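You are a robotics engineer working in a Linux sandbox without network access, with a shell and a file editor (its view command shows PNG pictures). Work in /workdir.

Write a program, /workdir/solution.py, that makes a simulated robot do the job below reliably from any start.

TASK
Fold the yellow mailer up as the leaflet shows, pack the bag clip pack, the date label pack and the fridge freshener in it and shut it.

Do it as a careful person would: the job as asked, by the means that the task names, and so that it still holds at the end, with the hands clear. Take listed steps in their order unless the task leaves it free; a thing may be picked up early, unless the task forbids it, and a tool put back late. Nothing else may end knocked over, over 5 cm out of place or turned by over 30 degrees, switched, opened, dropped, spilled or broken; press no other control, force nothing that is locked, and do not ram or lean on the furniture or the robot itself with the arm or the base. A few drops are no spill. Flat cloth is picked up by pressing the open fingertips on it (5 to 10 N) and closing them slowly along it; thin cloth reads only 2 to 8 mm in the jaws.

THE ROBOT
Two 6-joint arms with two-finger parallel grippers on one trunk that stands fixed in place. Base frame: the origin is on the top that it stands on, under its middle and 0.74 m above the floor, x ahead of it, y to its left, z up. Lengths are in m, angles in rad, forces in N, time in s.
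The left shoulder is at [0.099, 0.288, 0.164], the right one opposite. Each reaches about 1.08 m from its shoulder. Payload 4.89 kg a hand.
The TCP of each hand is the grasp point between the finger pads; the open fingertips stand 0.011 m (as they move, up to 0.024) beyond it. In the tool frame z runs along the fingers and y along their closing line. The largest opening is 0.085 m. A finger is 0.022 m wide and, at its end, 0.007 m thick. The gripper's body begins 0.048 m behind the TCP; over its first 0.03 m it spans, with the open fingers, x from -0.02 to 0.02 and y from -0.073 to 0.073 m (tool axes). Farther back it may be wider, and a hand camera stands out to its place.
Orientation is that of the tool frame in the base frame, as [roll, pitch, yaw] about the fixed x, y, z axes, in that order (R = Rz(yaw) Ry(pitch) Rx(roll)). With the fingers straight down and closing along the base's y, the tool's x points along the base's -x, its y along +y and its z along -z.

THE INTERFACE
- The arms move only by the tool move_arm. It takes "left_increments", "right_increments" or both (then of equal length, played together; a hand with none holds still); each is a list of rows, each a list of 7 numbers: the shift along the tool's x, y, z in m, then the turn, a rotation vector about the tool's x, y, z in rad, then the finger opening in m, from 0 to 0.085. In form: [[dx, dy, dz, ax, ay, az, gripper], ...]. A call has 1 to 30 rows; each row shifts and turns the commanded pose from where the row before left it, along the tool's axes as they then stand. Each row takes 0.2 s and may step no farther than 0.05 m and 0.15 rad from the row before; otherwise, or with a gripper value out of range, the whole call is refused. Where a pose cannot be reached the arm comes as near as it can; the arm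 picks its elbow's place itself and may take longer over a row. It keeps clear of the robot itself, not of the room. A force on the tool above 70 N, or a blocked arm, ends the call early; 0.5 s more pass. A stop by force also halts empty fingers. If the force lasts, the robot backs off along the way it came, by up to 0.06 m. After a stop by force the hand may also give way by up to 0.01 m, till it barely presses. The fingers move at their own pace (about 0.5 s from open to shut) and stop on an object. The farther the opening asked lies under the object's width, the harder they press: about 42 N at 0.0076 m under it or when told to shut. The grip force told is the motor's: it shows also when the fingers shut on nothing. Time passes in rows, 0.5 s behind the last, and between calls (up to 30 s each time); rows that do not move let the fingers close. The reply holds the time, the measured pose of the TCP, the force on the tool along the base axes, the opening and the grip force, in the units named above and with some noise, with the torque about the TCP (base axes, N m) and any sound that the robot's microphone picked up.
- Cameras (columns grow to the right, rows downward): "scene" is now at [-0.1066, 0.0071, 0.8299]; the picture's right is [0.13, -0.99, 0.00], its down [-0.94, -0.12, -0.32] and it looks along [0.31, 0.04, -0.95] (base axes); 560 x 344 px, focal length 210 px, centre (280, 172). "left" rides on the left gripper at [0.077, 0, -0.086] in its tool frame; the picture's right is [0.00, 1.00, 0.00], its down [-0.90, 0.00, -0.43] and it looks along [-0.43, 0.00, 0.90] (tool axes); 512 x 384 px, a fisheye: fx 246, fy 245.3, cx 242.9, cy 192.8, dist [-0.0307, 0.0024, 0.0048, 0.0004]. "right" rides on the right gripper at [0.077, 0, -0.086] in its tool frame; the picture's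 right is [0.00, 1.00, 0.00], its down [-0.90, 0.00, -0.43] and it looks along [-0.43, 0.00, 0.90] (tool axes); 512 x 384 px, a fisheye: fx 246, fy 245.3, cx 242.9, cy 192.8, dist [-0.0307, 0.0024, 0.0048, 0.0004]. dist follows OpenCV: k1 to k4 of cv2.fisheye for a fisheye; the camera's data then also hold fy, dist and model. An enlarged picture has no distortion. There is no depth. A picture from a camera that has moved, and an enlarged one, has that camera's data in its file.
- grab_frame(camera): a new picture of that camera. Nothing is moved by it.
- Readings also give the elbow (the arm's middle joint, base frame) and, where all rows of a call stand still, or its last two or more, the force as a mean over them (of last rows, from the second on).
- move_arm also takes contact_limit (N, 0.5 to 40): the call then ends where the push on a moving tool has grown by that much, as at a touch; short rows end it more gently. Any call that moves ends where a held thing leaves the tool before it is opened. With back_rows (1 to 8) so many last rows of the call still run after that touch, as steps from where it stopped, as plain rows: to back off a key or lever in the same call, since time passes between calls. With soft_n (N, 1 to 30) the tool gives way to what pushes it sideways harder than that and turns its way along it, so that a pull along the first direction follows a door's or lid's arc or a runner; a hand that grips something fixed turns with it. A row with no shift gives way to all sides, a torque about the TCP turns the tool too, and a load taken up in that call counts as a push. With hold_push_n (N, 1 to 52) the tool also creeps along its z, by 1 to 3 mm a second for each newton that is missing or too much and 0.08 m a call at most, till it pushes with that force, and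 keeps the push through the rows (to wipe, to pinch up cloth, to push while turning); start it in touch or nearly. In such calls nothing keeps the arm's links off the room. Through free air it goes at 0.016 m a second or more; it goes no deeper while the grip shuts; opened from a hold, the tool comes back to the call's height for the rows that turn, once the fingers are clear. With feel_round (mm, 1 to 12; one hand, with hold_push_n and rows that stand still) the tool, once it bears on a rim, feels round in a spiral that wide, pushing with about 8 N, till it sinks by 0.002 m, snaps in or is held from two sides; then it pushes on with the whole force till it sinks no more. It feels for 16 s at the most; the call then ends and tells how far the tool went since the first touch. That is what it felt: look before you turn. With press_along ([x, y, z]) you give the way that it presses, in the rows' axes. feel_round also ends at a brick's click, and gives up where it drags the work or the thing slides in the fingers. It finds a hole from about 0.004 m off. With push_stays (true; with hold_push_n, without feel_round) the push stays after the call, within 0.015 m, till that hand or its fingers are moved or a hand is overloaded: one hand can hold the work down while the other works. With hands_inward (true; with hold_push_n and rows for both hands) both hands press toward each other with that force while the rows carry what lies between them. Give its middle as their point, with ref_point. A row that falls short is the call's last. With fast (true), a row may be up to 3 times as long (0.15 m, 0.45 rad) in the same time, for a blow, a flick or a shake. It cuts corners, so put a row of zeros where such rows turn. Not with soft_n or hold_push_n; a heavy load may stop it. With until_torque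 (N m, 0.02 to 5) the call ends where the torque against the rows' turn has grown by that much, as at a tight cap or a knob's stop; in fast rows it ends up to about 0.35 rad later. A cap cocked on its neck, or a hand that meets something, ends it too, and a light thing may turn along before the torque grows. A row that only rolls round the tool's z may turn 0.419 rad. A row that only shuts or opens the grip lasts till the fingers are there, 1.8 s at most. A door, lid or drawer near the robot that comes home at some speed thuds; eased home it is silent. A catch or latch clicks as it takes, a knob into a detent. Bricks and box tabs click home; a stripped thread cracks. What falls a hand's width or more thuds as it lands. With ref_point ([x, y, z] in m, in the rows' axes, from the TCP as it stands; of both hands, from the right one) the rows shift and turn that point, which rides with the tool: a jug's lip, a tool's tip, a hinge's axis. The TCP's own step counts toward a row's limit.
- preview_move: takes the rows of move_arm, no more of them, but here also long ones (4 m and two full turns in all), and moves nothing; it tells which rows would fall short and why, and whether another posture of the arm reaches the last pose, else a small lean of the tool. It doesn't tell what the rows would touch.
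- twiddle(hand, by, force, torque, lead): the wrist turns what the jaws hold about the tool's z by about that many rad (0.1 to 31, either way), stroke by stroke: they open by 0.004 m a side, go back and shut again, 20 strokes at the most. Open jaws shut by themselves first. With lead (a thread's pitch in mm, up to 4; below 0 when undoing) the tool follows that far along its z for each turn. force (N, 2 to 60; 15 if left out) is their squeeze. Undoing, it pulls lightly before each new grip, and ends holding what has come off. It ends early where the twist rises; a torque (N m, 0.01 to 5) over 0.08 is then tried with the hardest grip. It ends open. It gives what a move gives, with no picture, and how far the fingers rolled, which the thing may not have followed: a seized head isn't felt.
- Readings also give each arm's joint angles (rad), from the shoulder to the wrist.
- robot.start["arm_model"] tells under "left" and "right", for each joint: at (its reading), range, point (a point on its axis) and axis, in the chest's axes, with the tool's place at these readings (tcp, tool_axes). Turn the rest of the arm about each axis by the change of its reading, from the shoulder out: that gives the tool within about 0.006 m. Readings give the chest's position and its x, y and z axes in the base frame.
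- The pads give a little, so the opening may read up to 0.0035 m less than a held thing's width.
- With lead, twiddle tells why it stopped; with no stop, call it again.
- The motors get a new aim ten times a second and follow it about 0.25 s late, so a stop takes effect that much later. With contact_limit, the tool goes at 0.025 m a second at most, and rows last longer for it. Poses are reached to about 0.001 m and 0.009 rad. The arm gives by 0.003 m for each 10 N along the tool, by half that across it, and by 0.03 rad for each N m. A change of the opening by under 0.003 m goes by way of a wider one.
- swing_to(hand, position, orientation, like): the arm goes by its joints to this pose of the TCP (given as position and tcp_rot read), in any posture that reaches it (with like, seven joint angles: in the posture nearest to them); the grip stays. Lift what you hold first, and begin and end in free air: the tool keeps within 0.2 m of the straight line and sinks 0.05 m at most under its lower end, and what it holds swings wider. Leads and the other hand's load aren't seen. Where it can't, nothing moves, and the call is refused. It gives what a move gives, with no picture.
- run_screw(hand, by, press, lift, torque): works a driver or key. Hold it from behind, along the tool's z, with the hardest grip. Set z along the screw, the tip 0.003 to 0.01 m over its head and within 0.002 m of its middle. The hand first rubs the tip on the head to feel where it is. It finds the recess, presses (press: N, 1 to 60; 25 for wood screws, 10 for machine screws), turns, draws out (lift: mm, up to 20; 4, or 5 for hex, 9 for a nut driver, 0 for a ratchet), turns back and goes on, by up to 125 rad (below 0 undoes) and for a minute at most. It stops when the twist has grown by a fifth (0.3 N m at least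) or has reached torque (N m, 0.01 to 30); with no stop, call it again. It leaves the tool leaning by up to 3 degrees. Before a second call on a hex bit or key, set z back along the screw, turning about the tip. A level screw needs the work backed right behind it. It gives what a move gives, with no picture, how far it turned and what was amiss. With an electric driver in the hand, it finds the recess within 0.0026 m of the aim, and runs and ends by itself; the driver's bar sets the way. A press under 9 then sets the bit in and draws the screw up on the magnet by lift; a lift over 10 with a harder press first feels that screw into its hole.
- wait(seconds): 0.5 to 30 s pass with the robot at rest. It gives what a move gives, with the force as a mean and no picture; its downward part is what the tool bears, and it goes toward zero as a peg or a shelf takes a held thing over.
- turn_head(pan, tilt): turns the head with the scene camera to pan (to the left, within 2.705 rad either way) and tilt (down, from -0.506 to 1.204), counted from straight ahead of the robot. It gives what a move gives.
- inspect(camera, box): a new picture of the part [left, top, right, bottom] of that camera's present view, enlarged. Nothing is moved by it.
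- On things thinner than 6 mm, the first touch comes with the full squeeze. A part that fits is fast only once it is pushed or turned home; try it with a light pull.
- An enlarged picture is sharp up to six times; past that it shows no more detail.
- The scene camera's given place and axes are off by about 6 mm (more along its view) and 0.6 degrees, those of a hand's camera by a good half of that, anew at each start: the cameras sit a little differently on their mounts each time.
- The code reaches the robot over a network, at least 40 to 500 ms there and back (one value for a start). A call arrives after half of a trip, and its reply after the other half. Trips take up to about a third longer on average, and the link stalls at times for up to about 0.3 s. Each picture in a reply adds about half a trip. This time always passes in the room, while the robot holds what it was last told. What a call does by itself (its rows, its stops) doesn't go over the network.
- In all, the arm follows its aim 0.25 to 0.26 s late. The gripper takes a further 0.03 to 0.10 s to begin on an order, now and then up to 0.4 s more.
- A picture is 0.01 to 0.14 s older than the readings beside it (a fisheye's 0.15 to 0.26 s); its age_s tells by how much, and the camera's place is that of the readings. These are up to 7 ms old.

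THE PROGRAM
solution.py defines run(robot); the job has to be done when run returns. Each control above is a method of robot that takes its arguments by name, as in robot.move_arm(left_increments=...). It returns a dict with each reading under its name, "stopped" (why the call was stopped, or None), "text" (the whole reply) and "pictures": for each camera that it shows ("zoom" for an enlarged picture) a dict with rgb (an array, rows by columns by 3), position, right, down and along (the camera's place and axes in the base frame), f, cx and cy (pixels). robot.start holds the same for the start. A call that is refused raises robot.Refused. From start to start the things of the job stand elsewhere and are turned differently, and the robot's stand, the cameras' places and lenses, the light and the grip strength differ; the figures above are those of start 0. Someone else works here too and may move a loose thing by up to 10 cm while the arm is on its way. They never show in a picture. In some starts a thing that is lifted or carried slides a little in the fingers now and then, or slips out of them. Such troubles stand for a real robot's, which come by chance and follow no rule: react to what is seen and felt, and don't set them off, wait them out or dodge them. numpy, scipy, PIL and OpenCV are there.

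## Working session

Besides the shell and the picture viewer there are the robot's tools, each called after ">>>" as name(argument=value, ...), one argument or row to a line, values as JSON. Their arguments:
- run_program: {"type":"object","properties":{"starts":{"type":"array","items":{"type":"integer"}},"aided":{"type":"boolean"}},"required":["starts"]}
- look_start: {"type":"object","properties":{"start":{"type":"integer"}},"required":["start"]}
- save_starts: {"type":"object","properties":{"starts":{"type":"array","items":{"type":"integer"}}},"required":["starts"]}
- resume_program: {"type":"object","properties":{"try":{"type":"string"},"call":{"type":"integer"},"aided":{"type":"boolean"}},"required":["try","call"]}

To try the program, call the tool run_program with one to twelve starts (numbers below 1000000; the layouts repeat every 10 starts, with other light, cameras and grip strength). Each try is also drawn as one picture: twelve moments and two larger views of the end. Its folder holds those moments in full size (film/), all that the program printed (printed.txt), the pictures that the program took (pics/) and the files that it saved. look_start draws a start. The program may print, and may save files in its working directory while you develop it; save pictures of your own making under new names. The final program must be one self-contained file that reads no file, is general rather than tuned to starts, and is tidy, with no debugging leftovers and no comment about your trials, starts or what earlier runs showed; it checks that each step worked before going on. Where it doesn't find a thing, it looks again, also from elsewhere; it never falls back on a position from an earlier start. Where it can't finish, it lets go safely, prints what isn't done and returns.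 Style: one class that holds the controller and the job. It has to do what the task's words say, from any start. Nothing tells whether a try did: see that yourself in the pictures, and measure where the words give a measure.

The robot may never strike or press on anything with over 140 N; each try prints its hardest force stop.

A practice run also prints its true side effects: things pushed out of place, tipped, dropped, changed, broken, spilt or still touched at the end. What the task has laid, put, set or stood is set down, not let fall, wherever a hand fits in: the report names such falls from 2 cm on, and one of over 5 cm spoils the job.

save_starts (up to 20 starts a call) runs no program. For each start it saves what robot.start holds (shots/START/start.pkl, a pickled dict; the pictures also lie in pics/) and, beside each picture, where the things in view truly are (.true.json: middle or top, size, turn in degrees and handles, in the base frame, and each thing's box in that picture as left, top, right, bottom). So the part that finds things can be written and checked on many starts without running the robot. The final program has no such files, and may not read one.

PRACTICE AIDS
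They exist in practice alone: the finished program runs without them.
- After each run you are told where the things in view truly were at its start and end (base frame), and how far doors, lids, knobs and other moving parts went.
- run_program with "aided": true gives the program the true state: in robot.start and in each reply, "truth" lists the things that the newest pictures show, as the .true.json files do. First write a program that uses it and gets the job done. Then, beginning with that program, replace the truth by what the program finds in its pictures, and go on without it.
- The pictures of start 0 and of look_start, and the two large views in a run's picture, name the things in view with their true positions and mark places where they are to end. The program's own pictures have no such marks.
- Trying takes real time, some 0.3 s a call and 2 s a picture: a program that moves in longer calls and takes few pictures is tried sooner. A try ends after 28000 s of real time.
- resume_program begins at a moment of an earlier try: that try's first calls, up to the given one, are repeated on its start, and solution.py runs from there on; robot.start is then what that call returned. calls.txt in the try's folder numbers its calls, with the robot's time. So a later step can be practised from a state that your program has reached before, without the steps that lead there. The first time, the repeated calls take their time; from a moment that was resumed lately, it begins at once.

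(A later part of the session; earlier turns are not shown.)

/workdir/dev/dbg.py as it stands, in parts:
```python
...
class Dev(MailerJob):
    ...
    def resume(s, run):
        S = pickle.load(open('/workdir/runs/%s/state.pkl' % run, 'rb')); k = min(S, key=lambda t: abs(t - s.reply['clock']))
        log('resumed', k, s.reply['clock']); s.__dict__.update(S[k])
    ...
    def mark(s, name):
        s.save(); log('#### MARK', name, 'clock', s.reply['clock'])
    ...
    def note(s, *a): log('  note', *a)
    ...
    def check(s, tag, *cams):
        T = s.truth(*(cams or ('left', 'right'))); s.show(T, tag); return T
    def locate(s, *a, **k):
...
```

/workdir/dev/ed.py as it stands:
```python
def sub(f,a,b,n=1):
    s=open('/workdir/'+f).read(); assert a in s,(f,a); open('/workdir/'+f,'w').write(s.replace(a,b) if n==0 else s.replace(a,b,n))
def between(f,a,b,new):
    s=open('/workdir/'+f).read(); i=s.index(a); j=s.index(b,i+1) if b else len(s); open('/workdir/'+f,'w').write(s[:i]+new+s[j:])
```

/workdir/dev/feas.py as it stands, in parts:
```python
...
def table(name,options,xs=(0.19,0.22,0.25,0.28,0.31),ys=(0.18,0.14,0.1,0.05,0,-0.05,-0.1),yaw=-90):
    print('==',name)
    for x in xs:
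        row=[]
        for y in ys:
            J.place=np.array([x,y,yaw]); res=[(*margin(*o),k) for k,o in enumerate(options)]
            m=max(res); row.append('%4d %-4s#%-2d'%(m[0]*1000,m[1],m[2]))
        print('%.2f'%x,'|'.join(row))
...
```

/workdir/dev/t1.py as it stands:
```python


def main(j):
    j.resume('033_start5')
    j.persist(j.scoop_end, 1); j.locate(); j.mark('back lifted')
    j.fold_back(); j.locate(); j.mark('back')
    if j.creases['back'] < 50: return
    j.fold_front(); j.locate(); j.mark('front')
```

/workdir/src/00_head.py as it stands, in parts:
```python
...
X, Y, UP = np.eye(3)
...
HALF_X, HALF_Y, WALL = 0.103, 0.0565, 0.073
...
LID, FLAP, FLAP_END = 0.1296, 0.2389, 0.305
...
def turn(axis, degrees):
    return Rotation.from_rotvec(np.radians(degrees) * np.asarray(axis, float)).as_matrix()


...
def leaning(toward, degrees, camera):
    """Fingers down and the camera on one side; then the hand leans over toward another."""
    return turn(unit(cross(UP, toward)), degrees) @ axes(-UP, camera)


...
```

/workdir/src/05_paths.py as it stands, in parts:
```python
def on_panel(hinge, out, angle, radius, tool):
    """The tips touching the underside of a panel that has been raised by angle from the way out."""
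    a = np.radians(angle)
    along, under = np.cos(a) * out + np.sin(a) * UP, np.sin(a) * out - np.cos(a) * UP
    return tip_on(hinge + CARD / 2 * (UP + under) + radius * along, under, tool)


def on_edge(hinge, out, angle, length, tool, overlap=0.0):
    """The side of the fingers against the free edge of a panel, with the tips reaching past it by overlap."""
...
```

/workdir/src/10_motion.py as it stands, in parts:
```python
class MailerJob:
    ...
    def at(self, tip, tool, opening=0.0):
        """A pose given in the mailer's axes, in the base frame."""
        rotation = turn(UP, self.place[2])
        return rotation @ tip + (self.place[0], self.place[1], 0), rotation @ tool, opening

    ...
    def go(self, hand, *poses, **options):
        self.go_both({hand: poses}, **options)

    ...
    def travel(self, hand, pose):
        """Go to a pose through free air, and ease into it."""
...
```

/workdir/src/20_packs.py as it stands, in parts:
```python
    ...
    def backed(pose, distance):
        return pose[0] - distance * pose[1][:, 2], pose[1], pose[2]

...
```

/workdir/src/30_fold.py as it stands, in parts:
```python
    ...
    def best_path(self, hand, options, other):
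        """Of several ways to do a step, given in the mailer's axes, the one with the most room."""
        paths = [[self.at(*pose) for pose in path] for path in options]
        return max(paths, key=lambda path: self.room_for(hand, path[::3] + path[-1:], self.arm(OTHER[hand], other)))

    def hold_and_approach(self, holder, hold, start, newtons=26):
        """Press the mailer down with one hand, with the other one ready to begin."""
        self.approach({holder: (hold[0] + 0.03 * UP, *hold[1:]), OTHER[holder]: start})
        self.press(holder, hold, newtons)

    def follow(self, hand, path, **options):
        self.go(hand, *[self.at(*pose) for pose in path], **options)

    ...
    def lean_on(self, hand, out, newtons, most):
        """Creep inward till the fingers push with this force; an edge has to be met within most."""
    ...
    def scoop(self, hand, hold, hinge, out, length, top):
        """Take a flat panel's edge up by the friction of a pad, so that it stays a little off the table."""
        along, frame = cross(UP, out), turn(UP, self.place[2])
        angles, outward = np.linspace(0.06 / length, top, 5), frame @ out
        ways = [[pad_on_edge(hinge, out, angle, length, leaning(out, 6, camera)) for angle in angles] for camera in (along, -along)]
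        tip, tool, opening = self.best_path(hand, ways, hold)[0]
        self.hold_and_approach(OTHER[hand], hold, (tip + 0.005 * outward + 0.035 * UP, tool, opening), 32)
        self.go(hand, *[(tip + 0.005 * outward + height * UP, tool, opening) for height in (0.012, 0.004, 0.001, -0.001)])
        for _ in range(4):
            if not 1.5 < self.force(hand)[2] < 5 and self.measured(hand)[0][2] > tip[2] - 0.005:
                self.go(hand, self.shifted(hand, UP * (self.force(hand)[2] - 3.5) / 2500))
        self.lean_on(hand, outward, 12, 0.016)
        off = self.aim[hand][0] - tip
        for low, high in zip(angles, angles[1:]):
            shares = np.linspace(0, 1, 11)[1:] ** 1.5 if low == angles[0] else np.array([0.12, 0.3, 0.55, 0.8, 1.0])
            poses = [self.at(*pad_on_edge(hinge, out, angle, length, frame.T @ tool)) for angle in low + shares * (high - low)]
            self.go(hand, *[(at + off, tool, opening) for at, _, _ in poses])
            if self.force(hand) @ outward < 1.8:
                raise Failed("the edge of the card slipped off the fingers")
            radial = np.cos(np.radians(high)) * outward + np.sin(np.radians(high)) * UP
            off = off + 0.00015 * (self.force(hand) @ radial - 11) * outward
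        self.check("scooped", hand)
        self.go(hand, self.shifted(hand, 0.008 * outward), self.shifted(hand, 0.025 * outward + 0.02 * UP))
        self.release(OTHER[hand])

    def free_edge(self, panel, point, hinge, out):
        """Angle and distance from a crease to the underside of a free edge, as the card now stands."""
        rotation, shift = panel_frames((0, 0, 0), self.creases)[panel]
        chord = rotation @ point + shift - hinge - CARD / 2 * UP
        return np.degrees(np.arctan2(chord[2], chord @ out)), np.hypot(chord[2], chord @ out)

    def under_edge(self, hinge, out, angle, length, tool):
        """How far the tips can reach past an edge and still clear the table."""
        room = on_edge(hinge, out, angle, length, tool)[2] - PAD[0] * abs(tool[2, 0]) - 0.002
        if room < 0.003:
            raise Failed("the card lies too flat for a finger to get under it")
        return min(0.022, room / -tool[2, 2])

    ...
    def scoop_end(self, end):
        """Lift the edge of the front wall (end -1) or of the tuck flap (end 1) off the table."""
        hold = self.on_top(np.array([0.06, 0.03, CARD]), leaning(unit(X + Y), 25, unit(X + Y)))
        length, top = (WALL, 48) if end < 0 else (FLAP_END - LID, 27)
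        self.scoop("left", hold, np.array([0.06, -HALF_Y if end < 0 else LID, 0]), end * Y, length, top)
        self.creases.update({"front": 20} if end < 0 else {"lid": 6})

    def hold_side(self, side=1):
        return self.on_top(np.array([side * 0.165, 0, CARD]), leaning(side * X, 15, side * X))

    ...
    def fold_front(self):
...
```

```bash
cd /workdir && cat src/20_packs.py; cat dev/mk.sh dev/last.sh; ls runs | tail -12
```

```text
    # ---- Taking up and setting down a pack ----

    @staticmethod
    def grasp_pose(name, place, style, base=0.0):
        """The hand round a pack that lies at this place and height. style: camera's end, lean along and across."""
        end, along, across = style
        tool = turn(UP, place[2]) @ turn(X, across) @ leaning(X, along, end * X)
        width = PACKS[name][1]
        low = 0.003 + PAD[0] * abs(np.sin(np.radians(along))) + width / 2 * abs(np.sin(np.radians(across)))
        return np.array([place[0], place[1], base + low]) + tips_short(width) * tool[:, 2], tool, width + 0.022

    @staticmethod
    def backed(pose, distance):
        return pose[0] - distance * pose[1][:, 2], pose[1], pose[2]

    def rest_poses(self, hand):
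        """Where a hand can wait; the first is the usual one."""
        side = 1 if hand == "left" else -1
        spots = ((0.36, 0.40, 0.38), (0.20, 0.78, 0.45), (-0.05, 0.80, 0.45), (0.35, 0.05, 0.42), (0.10, 0.10, 0.42))
        return [(np.array([x, side * y, z]), axes(-UP, unit((0.06 - x, side * (0.42 - y), 0))), self.opening[hand])
                for x, y, z in spots]

    def room_at(self, hand, poses):
        """The room on these poses with the other hand waiting at the best place, and that place."""
        best = (-1.0, None)
        for wait in self.rest_poses(OTHER[hand]):
            room = self.room_for(hand, poses, self.arm(OTHER[hand], wait))
            if room > best[0]:
                best = (room, wait)
            if room > 0.012:
                break
        return best

    def grasp_room(self, hand, name, place, style):
        pose = self.grasp_pose(name, place, style)
        others = [pack_points(*pack) for pack in self.packs.items() if pack[0] != name]
        room, wait = self.room_at(hand, [pose, self.backed(pose, 0.06)])
        if others and room > -1:
            room = min(room, point_gap(self.arm(hand, pose), np.concatenate(others)))
        return room, wait

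    def holds(self, hand, name):
        return abs(self.reply[hand + "_gripper_width"] + 0.001 - PACKS[name][1]) < 0.005

    def take(self, hand, name, style):
        """Pick a pack up from the table. Returns whether the hand has it."""
        place = self.packs[name]
        self.make_way(hand, self.grasp_room(hand, name, place, style)[1])
        self.travel(hand, self.backed(self.grasp_pose(name, place, style), 0.06))
        if not self.look_at_pack(hand, name) or np.abs((self.packs[name] - place) / (0.02, 0.02, 20)).max() > 1:
            return False
        pose = self.grasp_pose(name, self.packs[name], style)
        self.go(hand, self.backed(pose, 0.035), self.backed(pose, 0.024), step=0.02)
        if self.move({hand: [pose]}, contact_limit=8) and self.measured(hand)[0][2] > pose[0][2] + 0.005:
            self.go(hand, self.backed(pose, 0.06))
            return False
        self.go(hand, self.shifted(hand, 0, PACKS[name][1] - 0.008))
        if self.holds(hand, name):
            self.move({hand: [self.shifted(hand, 0.045 * UP)]}, step=0.015)
        if self.holds(hand, name):
            del self.packs[name]
            return True
        self.go(hand, self.shifted(hand, 0, pose[2]))
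        self.go(hand, self.backed(pose, 0.06))
        return False

    def set_down(self, hand, name, pose, spread):
        """Lower the pack in the hand till it lies at this pose, let go and draw back."""
        tip, tool, squeeze = pose[0], pose[1], self.opening[hand]
        self.move({hand: [(tip + 0.010 * UP, tool, squeeze)] * 2}, step=0.015)
        if self.holds(hand, name):
            self.move({hand: [(tip - 0.008 * UP, tool, squeeze)]}, step=0.003, contact_limit=4)
        done = self.holds(hand, name) and abs(self.measured(hand)[0][2] - tip[2]) < 0.0075
        self.go(hand, self.shifted(hand, 0, PACKS[name][1] + spread))
        self.go(hand, self.backed(self.shifted(hand, 0), 0.06), step=0.02)
        return done

    def grasps(self, name, place, leans=(0,), least=0.008):
        """Each (hand, style) that can take a pack at this place, the roomiest and most upright first."""
        if nearest(pack_points(name, place), BASES) < 0.145:
            return []
        found = []
        for hand in HANDS:
            for style in [(end, along, 0) for end in (1, -1) for along in leans]:
                room = self.grasp_room(hand, name, place, style)[0]
                if room > least:
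                    found.append((min(room, 0.025) - 0.0003 * abs(style[1]) + 0.005 * (place[1] > 0) * (hand == "left"), hand, style))
        return [grasp[1:] for grasp in sorted(found, reverse=True)]

    def free_spots(self, name):
        """Spots on the table that are clear of the other packs and the fixed things, the nearest first."""
        near, far, right, left = self.table
        taken = np.concatenate([pack_points(*pack) for pack in self.packs.items() if pack[0] != name] + [self.room])
        spots = [np.array([x, y, 0]) for x in np.arange(near + 0.06, far - 0.06, 0.025) for y in np.arange(right + 0.08, left - 0.08, 0.025)]
        spots = [spot for spot in spots if nearest(spot[None], taken) > 0.10 and np.hypot(*spot[:2]) > 0.115
                 and nearest(spot[None], BASES) > 0.19]
        return sorted(spots, key=lambda spot: np.linalg.norm(spot[:2] - self.packs[name][:2]))

    def parking(self, name, keep_free):
        """A hand, a grasp and a place for putting a pack aside, or None."""
        spots = [spot for spot in self.free_spots(name) if nearest(spot[None], keep_free) > 0.08]
        spots.sort(key=lambda spot: abs(spot[1]) + 0.5 * abs(spot[0] - 0.1) + 0.3 * np.linalg.norm(spot[:2] - self.packs[name][:2]))
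        for hand, style in self.grasps(name, self.packs[name], (0, 15, -15, 30, -30)):
            waiting = self.arm(OTHER[hand], self.grasp_room(hand, name, self.packs[name], style)[1])
            for spot in spots:
                for goal in [spot + (0, 0, angle) for angle in range(0, 360, 45)]:
                    if all(self.room_for(hand, [self.grasp_pose(name, goal, way, height)], waiting) > 0.015
                           for way in (style, (style[0], 0, 0)) for height in (0, 0.05)):
                        return hand, style, goal
        return None

    def drag_pack(self, name, keep_free):
        """With a fingertip on it, slide a pack that no hand gets round to a spot where one does."""
        place, height = self.packs[name], PACKS[name][2]
        points = pack_points(name, place)
        lying = np.concatenate([pack_points(*pack) for pack in self.packs.items() if pack[0] != name]
                               + [self.obstacles(lowest=0.0, packs=False)])

        def cost(spot):
            way = np.concatenate([points + (spot - place) * (share, share, 0) for share in np.linspace(0.15, 1, 10)])
            blocked = nearest(way, lying) < 0.009 or nearest(way, BASES) < min(0.1, nearest(points, BASES)) or nearest(way, MAST[0][:1]) < 0.06
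            return np.linalg.norm((spot - place)[:2]) + blocked + 0.15 * (nearest(way[-len(points):], keep_free) < 0.03)

        for spot in sorted(self.free_spots(name)[:120], key=cost):
            goal = np.array([spot[0], spot[1], place[2]])
            if np.linalg.norm((goal - place)[:2]) < 0.03 or not self.grasps(name, goal, least=0.015):
                continue
            for lean in (0, 20, 40):
                options = []
                for hand in HANDS:
                    for toward in range(0, 360, 45):
                        for camera in (toward + 90, toward - 90, toward + 180):
                            tool = leaning(heading(toward), lean, heading(camera))
                            top = height + sum(half * abs(tool[2, i]) for i, half in enumerate(PAD))
                            poses = [(np.array([at[0], at[1], top + rise]), tool, 0.0) for at, rise in ((place, 0.04), (place, 0), (goal, 0), (goal, 0.04))]
                            options.append((*self.room_at(hand, poses), hand, poses))
                room, wait, hand, poses = max(options, key=lambda option: option[0])
                if room > 0.012:
                    self.make_way(hand, wait)
                    self.travel(hand, poses[0])
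                    if self.look_at_pack(hand, name) and np.linalg.norm((self.packs[name] - place)[:2]) < 0.02:
                        self.press(hand, (poses[1][0] + (self.packs[name] - place) * (1, 1, 0), *poses[1][1:]), 9)
                        self.move({hand: [self.shifted(hand, (goal - self.packs[name]) * (1, 1, 0))] * 2}, step=0.012)
                        self.release(hand, 0.05)
                        self.packs[name] = goal
                        if self.look_at_pack(hand, name):
                            return
                    self.find_packs()
                    return
        raise Failed(f"no hand can get at the {name}")

    def put_aside(self, keep_free):
        """Move the packs that lie where the blank has to go."""
        for _ in range(10):
            in_the_way = [name for name, place in self.packs.items() if nearest(pack_points(name, place), keep_free) < 0.015]
            if not in_the_way:
                return
            plans = [(name, self.parking(name, keep_free)) for name in in_the_way]
            name, plan = min(plans, key=lambda each: each[1] is None)
            if plan is None:
                self.drag_pack(name, keep_free)
                continue
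            hand, style, goal = plan
            if self.take(hand, name, style):
                pose = self.grasp_pose(name, goal, style)
                if self.carry(hand, name, pose[0] + 0.045 * UP, pose[1]) and self.set_down(hand, name, pose, 0.022):
                    self.packs[name] = goal
                    continue
            self.find_packs()
        raise Failed("the packs could not be put out of the blank's way")

    def carry(self, hand, name, tip, tool):
        """Take the pack in the hand to a pose. Returns whether the hand still has it."""
        try:
            self.travel(hand, (tip, tool, self.opening[hand]))
        except Failed:
            if self.holds(hand, name):
                raise
        return self.holds(hand, name)

    # ---- Sliding the flat blank ----

    def blank_route(self):
        """A way for the blank to the place for its first folds that keeps clear of the fixed things."""
        ways = []
        for laps in (-360, 0, 360):
            goal = FOR_WALLS + (0, 0, laps)
            for middle in (None, (0.21, 0.06), (0.21, -0.02), (0.21, 0.12)):
                between = [] if middle is None else [np.array([*middle, self.place[2]]), np.array([*middle, goal[2]])]
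                route = route_between(self.place, *between, goal)
                swept = np.concatenate([placed(FLAT_POINTS, place) for place in route[1::2]])
                low = self.room[self.room[:, 2] < 0.03]
                cost = len(route) + 3000 * max(0, 0.03 - nearest(low, swept) if len(low) else 0)
                cost += 15 * sum(nearest(pack_points(*pack), swept) < 0.015 for pack in self.packs.items())
                ways.append((cost, route))
        return min(ways, key=lambda way: way[0])[1]

    def stroke(self, route):
        """The poses of both hands, far apart on the blank, that take it as far as possible along its route."""
        near, far = self.table[:2]
        spots = [np.array([side * x, y, 0]) for side in (1, -1) for x, y in
                 ((0.218, 0), (0.14, 0), (0.124, -0.088), (0.124, 0.088), (0.122, 0.19), (0.06, -0.093), (0.05, 0.272),
                  (0.06, 0.093), (0.06, 0))]
        marks = [*range(0, len(route) - 1, 3), len(route) - 1]
        reaches = {hand: [] for hand in HANDS}
        for hand in HANDS:
            away = self.arm(OTHER[hand], self.rest_poses(OTHER[hand])[2])
            for spot, tool in [(spot, leaning(X, lean, -X)) for spot in spots for lean in (0, 25)]:
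                path, arms = [(placed(spot, place) + PAD[0] * abs(tool[2, 0]) * UP, tool, 0.0) for place in route], []
                for pose in [path[index] for index in marks]:
                    if not near + 0.02 < pose[0][0] < far - 0.02 or self.room_for(hand, [pose], away) < 0.008:
                        break
                    arms.append(self.arm(hand, pose))
                reaches[hand].append((path, arms))
        best = (0, None)
        for (left, left_arms), (right, right_arms) in [(a, b) for a in reaches["left"] for b in reaches["right"]]:
            apart, count = min(0.34, np.linalg.norm(left[0][0] - right[0][0])), 0
            if apart < 0.19 or left[0][0][1] < right[0][0][1] - 0.05:
                continue
            for index, one, two in zip(marks, left_arms, right_arms):
                if (capsule_gaps(one, two) - OTHER_MARGIN).min() < 0.015:
                    break
                count = index + 1
            worth = (count + 3) * apart ** 2 - 0.01 * (left[0][0][2] + right[0][0][2]) / PAD[0]
            if count > 1 and worth > best[0]:
                best = (worth, {"left": left[:count], "right": right[:count]})
        if best[1] is None:
            raise Failed("the hands find no hold on the blank to slide it")
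        return best[1]

    def slide_blank(self):
        """With a fingertip of each hand pressed on it, slide and turn the blank to the place for its first folds."""
        for _ in range(14):
            off = self.place - FOR_WALLS
            if np.hypot(*off[:2]) < 0.008 and abs((off[2] + 180) % 360 - 180) < 3:
                return
            route = self.blank_route()
            self.put_aside(np.concatenate([placed(FLAT_POINTS, place) for place in
                                           (*route[::2], *route_between(FOR_WALLS, FOR_EARS, FOR_SIDE, FOR_SIDE * (1, -1.6, 1))[::3])]))
            paths = self.stroke(route)

            def level(pose, height):
                return pose[0] + height * UP, pose[1], 0.0

            self.approach({hand: level(paths[hand][0], 0.035) for hand in HANDS})
            self.go_both({hand: [level(paths[hand][0], z) for z in (0.015, 0.006, 0.002, -0.001, -0.003)] for hand in HANDS})
            depth = {hand: -0.003 - np.clip((20 - self.force(hand)[2]) / STIFFNESS, -0.002, 0.004) for hand in HANDS}
            self.move({hand: [level(pose, depth[hand]) for pose in paths[hand][:1] + paths[hand] + paths[hand][-1:]] for hand in HANDS})
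            self.go_both({hand: [self.shifted(hand, 0.01 * UP), self.shifted(hand, 0.06 * UP)] for hand in HANDS})
            self.place = route[len(paths["left"]) - 1].copy()
            self.locate()
        raise Failed("the blank could not be slid to where both hands reach it")
cd /workdir && cat src/*.py dev/dbg.py dev/t1.py > solution.py && python3 -c "import ast;ast.parse(open('solution.py').read())"
d=$(ls -d /workdir/runs/*/ | tail -1); echo $d; tail -${1:-60} $d/log.txt | cut -c1-330
025_start1
025_start5
026_start5
027_start5
028_start5
029_start5
030_start5
031_start5
032_start5
033_start5
034_start5
035_start5
```

View /workdir/start0/pics/000_scene.png

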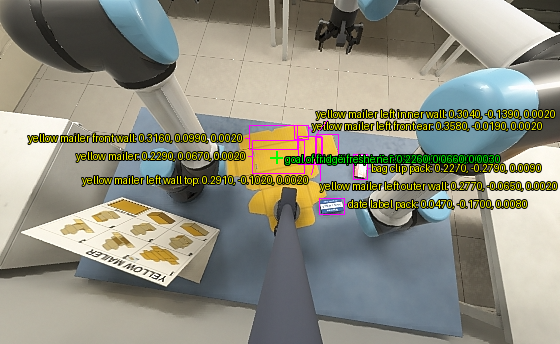

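```bash
cd /workdir && python3 - <<'E'
import sys; sys.path.insert(0,'dev')
from ed import *
sub('src/30_fold.py',"(FLAP_END - LID, 27)","(FLAP_END - LID, 39)")
sub('src/30_fold.py',"np.linspace(0.06 / length, top, 5)","np.linspace(0.06 / length, top, int(top * length / 0.9) + 2)")
E
sh dev/mk.sh; cat dev/ed.py
```

```text
def sub(f,a,b,n=1):
    s=open('/workdir/'+f).read(); assert a in s,(f,a); open('/workdir/'+f,'w').write(s.replace(a,b) if n==0 else s.replace(a,b,n))
def between(f,a,b,new):
    s=open('/workdir/'+f).read(); i=s.index(a); j=s.index(b,i+1) if b else len(s); open('/workdir/'+f,'w').write(s[:i]+new+s[j:])
```

>>> resume_program(
  try="033_start5",
  call=58,
  aided=true,
)

```text
start 5: the program ran to its end; ended at 219 s after 48 calls; force stops 0; side effects: kit box right side is still touched; picture: runs/036_start5/film.png
truly, at the start (base frame, m): yellow mailer middle [0.193, -0.019, 0.002], turned -72.0 degrees; bag clip pack middle [0.088, 0.272, 0.009], turned -177.0 degrees; yellow mailer inside top [0.197, -0.018, 0.003], turned -72.0 degrees; date label pack middle [0.251, 0.233, 0.008], turned -133.0 degrees; fridge freshener middle [0.109, -0.266, 0.009], turned -61.0 degrees; yellow mailer right lid wing middle [0.405, -0.077, 0.002], turned to 0.0 degrees (shut 90.0, open 0.0); yellow mailer tuck flap middle [0.453, 0.063, 0.002], turned to -0.0 degrees (shut 90.0, open 0.0); yellow mailer lid middle [0.369, 0.037, 0.002], turned to -0.0 degrees (shut 90.0, open 0.0); yellow mailer right back ear middle [0.318, -0.111, 0.002], turned to 0.0 degrees (shut 90.0, open 0.0); yellow mailer back wall middle [0.282, 0.009, 0.002], turned to -0.0 degrees (shut 90.0, open 0.0); yellow mailer left lid wing middle [0.333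, 0.15, 0.002], turned to 0.0 degrees (shut 90.0, open 0.0); yellow mailer right wall top middle [0.248, -0.19, 0.002], turned to 0.0 degrees (shut 90.0, open 0.0); yellow mailer right outer wall middle [0.236, -0.152, 0.002], turned to -0.0 degrees (shut 90.0, open 0.0); yellow mailer right inner wall middle [0.26, -0.228, 0.002], turned to 0.0 degrees (shut 90.0, open 0.0); mailer leaflet middle [0.427, -0.448, 0.133], turned -101.0 degrees; yellow mailer left back ear middle [0.243, 0.128, 0.002], turned to 0.0 degrees (shut 90.0, open 0.0)
truly, at the end (base frame, m): yellow mailer middle [0.208, 0.179, 0.002], turned -93.0 degrees; bag clip pack middle [-0.035, 0.237, 0.009], turned -176.0 degrees; yellow mailer inside top [0.212, 0.179, 0.003], turned -93.0 degrees; date label pack middle [-0.015, -0.114, 0.008], turned -135.0 degrees; fridge freshener middle [0.109, -0.266, 0.009], turned -61.0 degrees; yellow mailer right wall top middle [0.197, -0.001, 0.001], turned to 1.4 degrees (shut 90.0, open 0.0); yellow mailer right outer wall middle [0.2, 0.039, 0.001], turned to -0.1 degrees (shut 90.0, open 0.0); yellow mailer right inner wall middle [0.195, -0.04, 0.002], turned to 0.1 degrees (shut 90.0, open 0.0); yellow mailer right back ear middle [0.288, 0.049, 0.018], turned to 0.1 degrees (shut 90.0, open 0.0); yellow mailer right front ear middle [0.111, 0.059, 0.013], turned to 0.1 degrees (shut 90.0, open 0.0); yellow mailer right lid wing middle [0.302, 0.055, 0.087], turned to -12.2 degrees (shut 90.0, open 0.0); yellow mailer back wall middle [0.297, 0.174, 0.019], turned to 27.9 degrees (shut 90.0, open 0.0); yellow mailer front wall middle [0.117, 0.184, 0.013], turned to 18.5 degrees (shut 90.0, open 0.0); yellow mailer tuck flap middle [0.263,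 0.176, 0.162], turned to -1.1 degrees (shut 90.0, open 0.0); yellow mailer lid middle [0.303, 0.173, 0.084], turned to 89.7 degrees (shut 90.0, open 0.0); yellow mailer left lid wing middle [0.316, 0.291, 0.087], turned to -12.1 degrees (shut 90.0, open 0.0)
truly, parts that move: yellow mailer right lid wing turns from 90 (shut) to 0 (open) degrees: 0 at the start, -28.2 to 0.1 on the way, -12.2 at the end; yellow mailer tuck flap turns from 90 (shut) to 0 (open) degrees: -0 at the start, -10.3 to 11.4 on the way, -1.1 at the end; yellow mailer lid turns from 90 (shut) to 0 (open) degrees: -0 at the start, -0 to 145.5 on the way, 89.7 at the end; yellow mailer right back ear turns from 90 (shut) to 0 (open) degrees: 0 at the start, 0 to 0.1 on the way, 0.1 at the end; yellow mailer back wall turns from 90 (shut) to 0 (open) degrees: -0 at the start, -0 to 56.9 on the way, 27.9 at the end; yellow mailer left lid wing turns from 90 (shut) to 0 (open) degrees: 0 at the start, -28 to 0 on the way, -12.1 at the end; yellow mailer right wall top turns from 90 (shut) to 0 (open) degrees: 0 at the start, -0.1 to 1.5 on the way, 1.4 at the end; yellow mailer right outer wall turns from 90 (shut) to 0 (open) degrees: -0 at the start, -0.1 to 0.1 on the way, -0.1 at the end
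```

```bash
cd /workdir && sh dev/last.sh 70
```

```text
/workdir/runs/036_start5/
resumed 135.5 135.5
137.2 travel r [61 30 38] e [ 0.6 -0.1 -0.1] F [0 0 0] w0  
142.9 travel l [ 61 286  35] e [ 1.1  0.9 -0.3] F [0 1 0] w50  
144.8 press r [59 29  7] e [-1.2 -0.7  8. ] F [ 4 -2 21] w0  
145.9 press r [59 29  7] e [-1.2 -0.7 11.6] F [ 3 -3 29] w0  
147.6 scoop l [ 60 284   0] e [-0.5 -1.   0.1] F [-1  0  5] w50 H[ 5 -3 30] 
148.6 scoop l [ 59 284   0] e [-0.7 -0.4 -0.8] F [-1  1  4] w50 H[ 4 -3 29] 
151.3 lean_on l [ 59 279   0] e [-0.8 -6.2 -0.9] F [-1 12  0] w52 H[ 4 -3 28] 
154.3 scoop l [ 58 278  15] e [-1.1  1.6  0.4] F [1 9 0] w51 H[ 3 -4 29] 
156.2 scoop l [ 59 276  29] e [-0.7  1.7  0. ] F [-2 11  0] w52 H[ 3 -4 30] 
158.1 scoop l [ 59 273  43] e [-0.7  2.2 -0.5] F [-2 10  1] w51 H[ 3 -4 28] 
160.0 scoop l [ 59 269  57] e [-0.5  2.8 -0.2] F [-1  9  1] w51 H[ 2 -4 29] 
161.8 scoop l [ 59 263  72] e [-0.4  2.5  0.6] F [-1 11  4] w52 H[ 4 -5 29] 
163.8 scoop l [ 59 257  85] e [-0.3  3.1  0.5] F [-1 10  3] w52 H[ 3 -4 28] 
165.6 scoop l [ 59 249  98] e [-0.4  2.   1.4] F [0 9 4] w52 H[ 4 -5 29] 
167.5 scoop l [ 59 239 111] e [-0.7  1.9  2. ] F [2 6 3] w51 H[ 3 -5 29] 
  TRUTH scooped M[-1. -1.  2.]/-89.0/t0 flap=11 back=2 lid=32 front=24
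169.4 scoop l [ 58 262 128] e [-0.9 -0.7 -0.6] F [0 0 0] w50 H[ 3 -5 30] 
170.7 release r [59 29 23] e [-1.4 -1.5 -2. ] F [-1  0  0] w0  
  TRUTH locate M[-0. -1.  2.]/-89.0/t0 front=24 lid=8
#### MARK back lifted clock 170.7
175.5 travel r [165   0  39] e [0.4 0.5 3.1] F [0 0 0] w0  
179.8 travel l [ 55 319  44] e [ 0.5 -0.3  0.2] F [-1  0  1] w0  
181.7 press r [164   0   5] e [-0.7 -0.   6.2] F [ 4 -1 20] w0  
182.8 press r [164   0   5] e [-0.8  0.   8. ] F [ 7 -8 28] w0  
184.1 fold_back l [ 53 321   5] e [-1.8  1.7  1.4] F [ 0 -1  0] w0 H[ 6 -9 29] 
186.7 lean_on l [ 53 312   6] e [-0.5 -8.9  1.5] F [1 5 1] w0 H[ 6 -8 28] 
189.6 fold_back l [ 53 298  60] e [ 0.3  0.4 -0.4] F [-1  1  0] w0 H[ 5 -7 29] 
  TRUTH rising M[-1. -1.  2.]/-89.0/t0 Rtop=2 lid=20 front=24 back=5
193.1 fold_back l [ 52 254 127] e [-0.6  0.7 -0.7] F [0 2 0] w0 H[ 4 -4 27] 
  TRUTH rising M[-1. -1.  2.]/-89.0/t0 Rtop=2 flap=4 lid=31 front=24 back=14
196.6 fold_back l [ 53 171 181] e [ 0.1 -0.6  0.3] F [ 0  1 -1] w0 H[ 4 -4 27] 
  TRUTH rising M[-1. -1.  2.]/-89.0/t0 Rtop=2 flap=5 lid=49 back=25 front=24
199.7 fold_back l [ 56  41 184] e [ 0.6 -0.1  0.1] F [0 1 1] w0 H[ 4 -3 28] 
  TRUTH up M[-1. -1.  2.]/-89.0/t0 Rtop=2 flap=5 lid=79 back=40 front=24
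202.9 fold_back l [54 50 61] e [-0.9  3.9  8.7] F [-2  1 28] w0 H[ 3 -4 28] 
  TRUTH down M[-1. -1.  2.]/-89.0/t0 Rtop=2 lid=140 Rwin=-8 back=13 front=24 Lwin=-7
205.2 fold_back l [54 26 49] e [-0.6 -2.2  6.5] F [ 0 -9 28] w0 H[ 4 -3 27] 
  TRUTH over M[-1. -1.  2.]/-89.0/t0 Rtop=2 lid=146 Rwin=-23 back=40 front=24 Lwin=-23
207.7 fold_back l [54 11 40] e [-1.2  2.4  2.7] F [ 0  2 12] w0 H[ 3 -4 28] 
  TRUTH over M[-1. -1.  2.]/-89.0/t0 Rtop=2 lid=145 Rwin=-28 back=54 flap=-7 front=18 Lwin=-28
209.9 fold_back l [54 -6 32] e [-1.2  1.1  1.1] F [ 0  1 12] w0 H[ 4 -4 28] 
  TRUTH over M[-1. -1.  2.]/-89.0/t0 Rtop=2 lid=145 Rwin=-27 flap=-10 back=57 front=15 Lwin=-27
212.8 fold_back l [56 57 55] e [0.6 0.1 0.1] F [ 1 -1  4] w0 H[ 0  1 26] 
216.7 fold_back l [ 54 219 241] e [-0.8 -1.9  0.4] F [-1  0  0] w0 H[ 0  1 26] 
  TRUTH locate M[-2. 15.  2.]/-93.0/t0 Rwin=-12 back=28 front=18 lid=90 Lwin=-12
#### MARK back clock 216.7
```

```bash
cd /workdir
python3 - <<'E'
import sys; sys.path.insert(0,'dev')
from ed import *
between('src/30_fold.py',"    def fold_back(self):","    def fold_front(self):",'''    def overhangs(self):
        return self.at(FLAP_END * Y, np.eye(3))[0][0] > self.table[1] + 0.04

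    def raise_back(self):
        """Swing back wall, lid and flap up by the flap's edge, without sliding on it, so that the lid stays straight."""
        hinge, outward = np.array([0.055, HALF_Y, 0]), turn(UP, self.place[2]) @ Y
        start, length = self.free_edge("flap", FLAP_END * Y, hinge, Y)

        def tool(angle):
            return leaning(Y, 40 if self.overhangs() else np.interp(angle, (20, 65), (8, 35)), -Y)

        overlap = 0.025 if self.overhangs() else self.under_edge(hinge, Y, start, length, tool(start))
        first = self.at(on_edge(hinge, Y, start, length, tool(start), overlap), tool(start))
        self.hold_and_approach("right", self.hold_side(), self.backed((first[0] + 0.01 * outward, *first[1:]), 0.05))
        self.go("left", *[self.backed((first[0] + 0.01 * outward, *first[1:]), back) for back in (0.008, 0)])
        if self.overhangs():
            self.go("left", first)
        else:
            self.lean_on("left", outward, 5, 0.03)
        off = self.aim["left"][0] - first[0]
        poses = [self.at(on_edge(hinge, Y, angle, length - 0.0025 * min(1, (angle - start) / 12), tool(angle), overlap), tool(angle))
                 for angle in start + (58 - start) * np.linspace(0, 1, 26)[1:] ** 1.3]
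        self.go("left", *[(tip + off, *rest) for tip, *rest in poses])
        self.check("rising", "left")
        radius = length - overlap + 0.003
        self.follow("left", [(on_panel(hinge, Y, angle, radius + 0.00006 * (angle - 60), tool(angle)), tool(angle)) for angle in range(64, 137, 6)])
        self.check("up", "left")
        self.follow("left", [(on_panel(hinge, Y, angle, radius, tool(angle)), tool(angle)) for angle in range(124, 63, -12)] +
                    [(on_panel(hinge, Y, 56, length + 0.03, tool(90)), tool(90))])
        self.creases["back"] = 62

    def fold_back(self):
        hinge, start = np.array([0.055, HALF_Y, 0]), self.creases["back"]

        def path(camera, angles):
            tools = [leaning(Y, np.interp(angle, (70, 140), (45, 25)), camera) for angle in angles]
            return [(on_panel(hinge, Y, angle, 0.058, tool), tool) for angle, tool in zip(angles, tools)]

        ways = [path(camera, [start - 15, *np.linspace(start, 140, 10), 146, 152, 158, 158]) for camera in (Y, -Y)]
        poses = self.best_path("left", ways, None)
        self.note(poses[0][1][:, 0])
        self.travel("left", self.backed(poses[0], 0.06))
        self.go("left", *poses, step=0.02)
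        self.check("over", "left")
        self.go("left", *poses[-5::-2], poses[0], self.backed(poses[0], 0.06), step=0.025)
        self.creases["back"] = 82

''')
E
cat > dev/t1.py <<'E'


def main(j):
    j.resume('036_start5'); j.locate()
    j.raise_back(); j.locate(); j.mark('back raised')
    if j.creases['back'] < 45: return
    j.fold_back(); j.locate(); j.mark('back')
    j.fold_front(); j.locate(); j.mark('front')
E
sh dev/mk.sh; grep -n "170\.7" runs/036_start5/calls.txt | cut -c1-100
```

```text
76:76 170.7 s move_arm
```

>>> resume_program(
  try="036_start5",
  call=76,
  aided=true,
)

```text
start 5: the program ran to its end; ended at 243 s after 38 calls; force stops 0; side effects: kit box right dust is still touched; kit box right back ear is still touched; picture: runs/037_start5/film.png
truly, at the start (base frame, m): yellow mailer middle [0.193, -0.019, 0.002], turned -72.0 degrees; bag clip pack middle [0.088, 0.272, 0.009], turned -177.0 degrees; yellow mailer inside top [0.197, -0.018, 0.003], turned -72.0 degrees; date label pack middle [0.251, 0.233, 0.008], turned -133.0 degrees; fridge freshener middle [0.109, -0.266, 0.009], turned -61.0 degrees; yellow mailer right lid wing middle [0.405, -0.077, 0.002], turned to 0.0 degrees (shut 90.0, open 0.0); yellow mailer tuck flap middle [0.453, 0.063, 0.002], turned to -0.0 degrees (shut 90.0, open 0.0); yellow mailer lid middle [0.369, 0.037, 0.002], turned to -0.0 degrees (shut 90.0, open 0.0); yellow mailer right back ear middle [0.318, -0.111, 0.002], turned to 0.0 degrees (shut 90.0, open 0.0); yellow mailer back wall middle [0.282, 0.009, 0.002], turned to -0.0 degrees (shut 90.0, open 0.0); yellow mailer left lid wing middle [0.333, 0.15, 0.002], turned to 0.0 degrees (shut 90.0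, open 0.0); yellow mailer right wall top middle [0.248, -0.19, 0.002], turned to 0.0 degrees (shut 90.0, open 0.0); yellow mailer right outer wall middle [0.236, -0.152, 0.002], turned to -0.0 degrees (shut 90.0, open 0.0); yellow mailer right inner wall middle [0.26, -0.228, 0.002], turned to 0.0 degrees (shut 90.0, open 0.0); mailer leaflet middle [0.427, -0.448, 0.133], turned -101.0 degrees; yellow mailer left back ear middle [0.243, 0.128, 0.002], turned to 0.0 degrees (shut 90.0, open 0.0)
truly, at the end (base frame, m): yellow mailer middle [0.231, 0.176, 0.002], turned -116.0 degrees; bag clip pack middle [-0.035, 0.237, 0.009], turned -176.0 degrees; yellow mailer inside top [0.234, 0.174, 0.004], turned -116.0 degrees; date label pack middle [-0.015, -0.114, 0.008], turned -135.0 degrees; fridge freshener middle [0.109, -0.266, 0.009], turned -61.0 degrees; yellow mailer right back ear middle [0.22, 0.042, 0.038], turned to -2.0 degrees (shut 90.0, open 0.0); yellow mailer right wall top middle [0.151, 0.015, 0.002], turned to 0.8 degrees (shut 90.0, open 0.0); yellow mailer right outer wall middle [0.169, 0.051, 0.002], turned to 0.0 degrees (shut 90.0, open 0.0); yellow mailer right inner wall middle [0.133, -0.02, 0.003], turned to 0.1 degrees (shut 90.0, open 0.0); yellow mailer right lid wing middle [0.198, 0.059, 0.126], turned to 5.5 degrees (shut 90.0, open 0.0); yellow mailer right front ear middle [0.109, 0.097, 0.032], turned to 0.1 degrees (shut 90.0, open 0.0); yellow mailer front wall middle [0.164, 0.21, 0.033], turned to 60.4 degrees (shut 90.0, open 0.0); yellow mailer back wall middle [0.275, 0.154, 0.039], turned to 100.7 degrees (shut 90.0, open 0.0); yellow mailer tuck flap middle [0.229, 0.177, 0.211], turned to 1.3 degrees (shut 90.0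, open 0.0); yellow mailer lid middle [0.253, 0.165, 0.127], turned to 6.0 degrees (shut 90.0, open 0.0); yellow mailer left front ear middle [0.22, 0.321, 0.032], turned to 0.0 degrees (shut 90.0, open 0.0)
truly, parts that move: yellow mailer right lid wing turns from 90 (shut) to 0 (open) degrees: 0 at the start, -35.2 to 13.3 on the way, 5.5 at the end; yellow mailer tuck flap turns from 90 (shut) to 0 (open) degrees: -0 at the start, -1.8 to 11.4 on the way, 1.3 at the end; yellow mailer lid turns from 90 (shut) to 0 (open) degrees: -0 at the start, -12.3 to 48.4 on the way, 6 at the end; yellow mailer right back ear turns from 90 (shut) to 0 (open) degrees: 0 at the start, -10.8 to 0.1 on the way, -2 at the end; yellow mailer back wall turns from 90 (shut) to 0 (open) degrees: -0 at the start, -0 to 142.3 on the way, 100.7 at the end; yellow mailer left lid wing turns from 90 (shut) to 0 (open) degrees: 0 at the start, 0 to 0 on the way, 0 at the end; yellow mailer right wall top turns from 90 (shut) to 0 (open) degrees: 0 at the start, -0.1 to 2.2 on the way, 0.8 at the end; yellow mailer right outer wall turns from 90 (shut) to 0 (open) degrees: -0 at the start, -0.3 to 0.1 on the way, 0 at the end
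```

```bash
cd /workdir && sh dev/last.sh 70
```

```text
/workdir/runs/037_start5/
resumed 170.7 170.7
  TRUTH locate M[0. 0. 2.]/-89.0/t0 front=24 lid=8
175.4 travel r [166  -1  39] e [ 0.7 -0.9  3.2] F [0 0 0] w0  
179.8 travel l [ 56 328  53] e [ 0.9 -0.5  0.3] F [0 0 0] w0  
181.7 press r [164   1   5] e [-1.5  1.1  6. ] F [ 4 -3 23] w0  
183.0 raise_back l [ 55 324   4] e [0.5 2.3 0.2] F [-1  1  1] w0 H[ 4 -3 21] 
185.7 lean_on l [ 55 313   4] e [ -0.4 -11.2  -0.2] F [-2  3 -1] w0 H[ 3 -3 22] 
188.4 lean_on l [ 55 312   4] e [0.2 0.1 0.2] F [-1  4  1] w0 H[ 3 -4 22] 
194.3 raise_back l [ 55 186 187] e [-0.5 -1.2  0.6] F [ 1  1 -1] w0 H[ 2 -3 21] 
  TRUTH rising M[-2. -1.  2.]/-89.0/t0 flap=5 lid=37 back=31 front=24
198.3 raise_back l [  55 -103  160] e [-0.1  0.7 -1.1] F [-1  1  2] w0 H[ 3 -4 22] 
  TRUTH up M[-2. -1.  2.]/-89.0/t0 flap=6 Rwin=-35 lid=48 front=24 back=100
202.6 raise_back l [ 56 224 223] e [ 0.5  1.6 -1.6] F [0 0 0] w0 H[ 2 -4 22] 
  TRUTH locate M[-2. -1.  2.]/-89.0/t0 Rtop=2 Rwin=-15 lid=22 back=46 front=24
#### MARK back raised clock 202.6
  note [-0.707  -0.0137  0.7071]
206.8 travel l [ 55 154  66] e [ 0.3 -2.9  1.4] F [-1  0  1] w0 H[ 1 -2 22] 
211.1 fold_back l [56  6 31] e [0.5 6.9 5. ] F [-2 12 14] w0 H[ 1 -5 22] 
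  TRUTH over M[  3. -25.   2.]/-81.0/t0 Rtop=2 Rbe=-11 back=142 Rwin=-14 lid=-12 front=24 flap=-2 Lbe=-11
214.9 fold_back l [ 55 159  63] e [-0.3  1.7 -1.2] F [-1  0  1] w0 H[ 1 -6 22]  the left upper arm leant on something, up to 5 N
  TRUTH locate M[  3. -25.   2.]/-81.0/t0 Rtop=2 Rwin=12 back=114 lid=3 front=24
#### MARK back clock 214.9
222.6 travel l [  48 -139   54] e [-1.7 -0.8  2.2] F [0 1 0] w0 H[ 2 -5 21] 
228.1 fold_front l [ 50 -40  51] e [-0.5  1.7  0.1] F [-1 -3  1] w0 H[-2  3 20]  the left forearm leant on something, up to 9 N
229.8 fold_front l [ 50 -28  42] e [-0.3  0.6 -0.5] F [-1 -4  2] w0 H[ 1  3 20]  the left forearm leant on something, up to 7 N
  TRUTH over M[ 5. 50.  2.]/-96.0/t0 Rtop=2 front=96 Rwin=7 lid=14 back=114
232.3 fold_front l [ 50 -14  34] e [-0.1 -0.   0.3] F [-1 -4  3] w0 H[ 1  5 20]  the left forearm leant on something, up to 6 N
  TRUTH over M[11. 67.  2.]/-102.0/t0 Rtop=2 front=99 Rwin=3 lid=17 flap=3
234.7 fold_front l [49  6 30] e [-0.8 -0.1  0.6] F [ 1 -5  0] w0 H[-1  4 20]  the left forearm leant on something, up to 5 N
  TRUTH over M[16. 81.  2.]/-107.0/t0 Rtop=2 front=113 Rwin=9 lid=10
238.8 fold_front l [ 49 -89  51] e [-0.6  1.  -0.2] F [-1  0 -1] w0 H[-1  5 19] 
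240.1 fold_front l [ 47 -88 113] e [-2.6  1.3  2.7] F [ 0 -1  0] w0 H[ 1  3 20] 
241.3 release r [164   1  28] e [-2.6 -0.3 -0.7] F [0 0 1] w0  
  TRUTH locate M[10. 63.  2.]/-116.0/t1 Rbe=-2 Rwin=6 front=60 back=101 lid=6
#### MARK front clock 241.3
```

```bash
cd /workdir && ls runs/037_start5/film runs/037_start5/pics | head -60; cat dev/mont.py
```

```text
runs/037_start5/film:
00_134s.png
01_143s.png
02_160s.png
03_169s.png
04_172s.png
05_182s.png
06_204s.png
07_215s.png
08_216s.png
09_228s.png
10_243s.png
11_243s.png

runs/037_start5/pics:
104_left.json
104_left.png
105_right.json
105_right.png
106_scene.json
106_scene.png
116_left.json
116_left.png
118_left.json
118_left.png
120_left.json
120_left.png
121_right.json
121_right.png
122_scene.json
122_scene.png
125_left.json
125_left.png
128_left.json
128_left.png
129_right.json
129_right.png
130_scene.json
130_scene.png
135_left.json
135_left.png
137_left.json
137_left.png
139_left.json
139_left.png
144_left.json
144_left.png
145_right.json
145_right.png
146_scene.json
146_scene.png
import sys,cv2,numpy as np
def mont(files,out,cols=3,scale=1.0):
    ims=[]
    for f in files:
        im=cv2.imread(f); im=cv2.resize(im,None,fx=scale,fy=scale,interpolation=cv2.INTER_CUBIC if scale>1 else cv2.INTER_AREA)
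        cv2.putText(im,f.split('/')[-1][:-4],(3,14),cv2.FONT_HERSHEY_SIMPLEX,0.5,(0,0,255),1); ims.append(im)
    H=max(i.shape[0] for i in ims); W=max(i.shape[1] for i in ims); cols=min(cols,len(ims))
    o=np.zeros((H*((len(ims)+cols-1)//cols),W*cols,3),np.uint8)
    for k,im in enumerate(ims): o[(k//cols)*H:(k//cols)*H+im.shape[0],(k%cols)*W:(k%cols)*W+im.shape[1]]=im
    cv2.imwrite(out,o)
if __name__=='__main__':
    mont(sys.argv[3:],'/workdir/pics/a.png',int(sys.argv[1]),float(sys.argv[2]))
```

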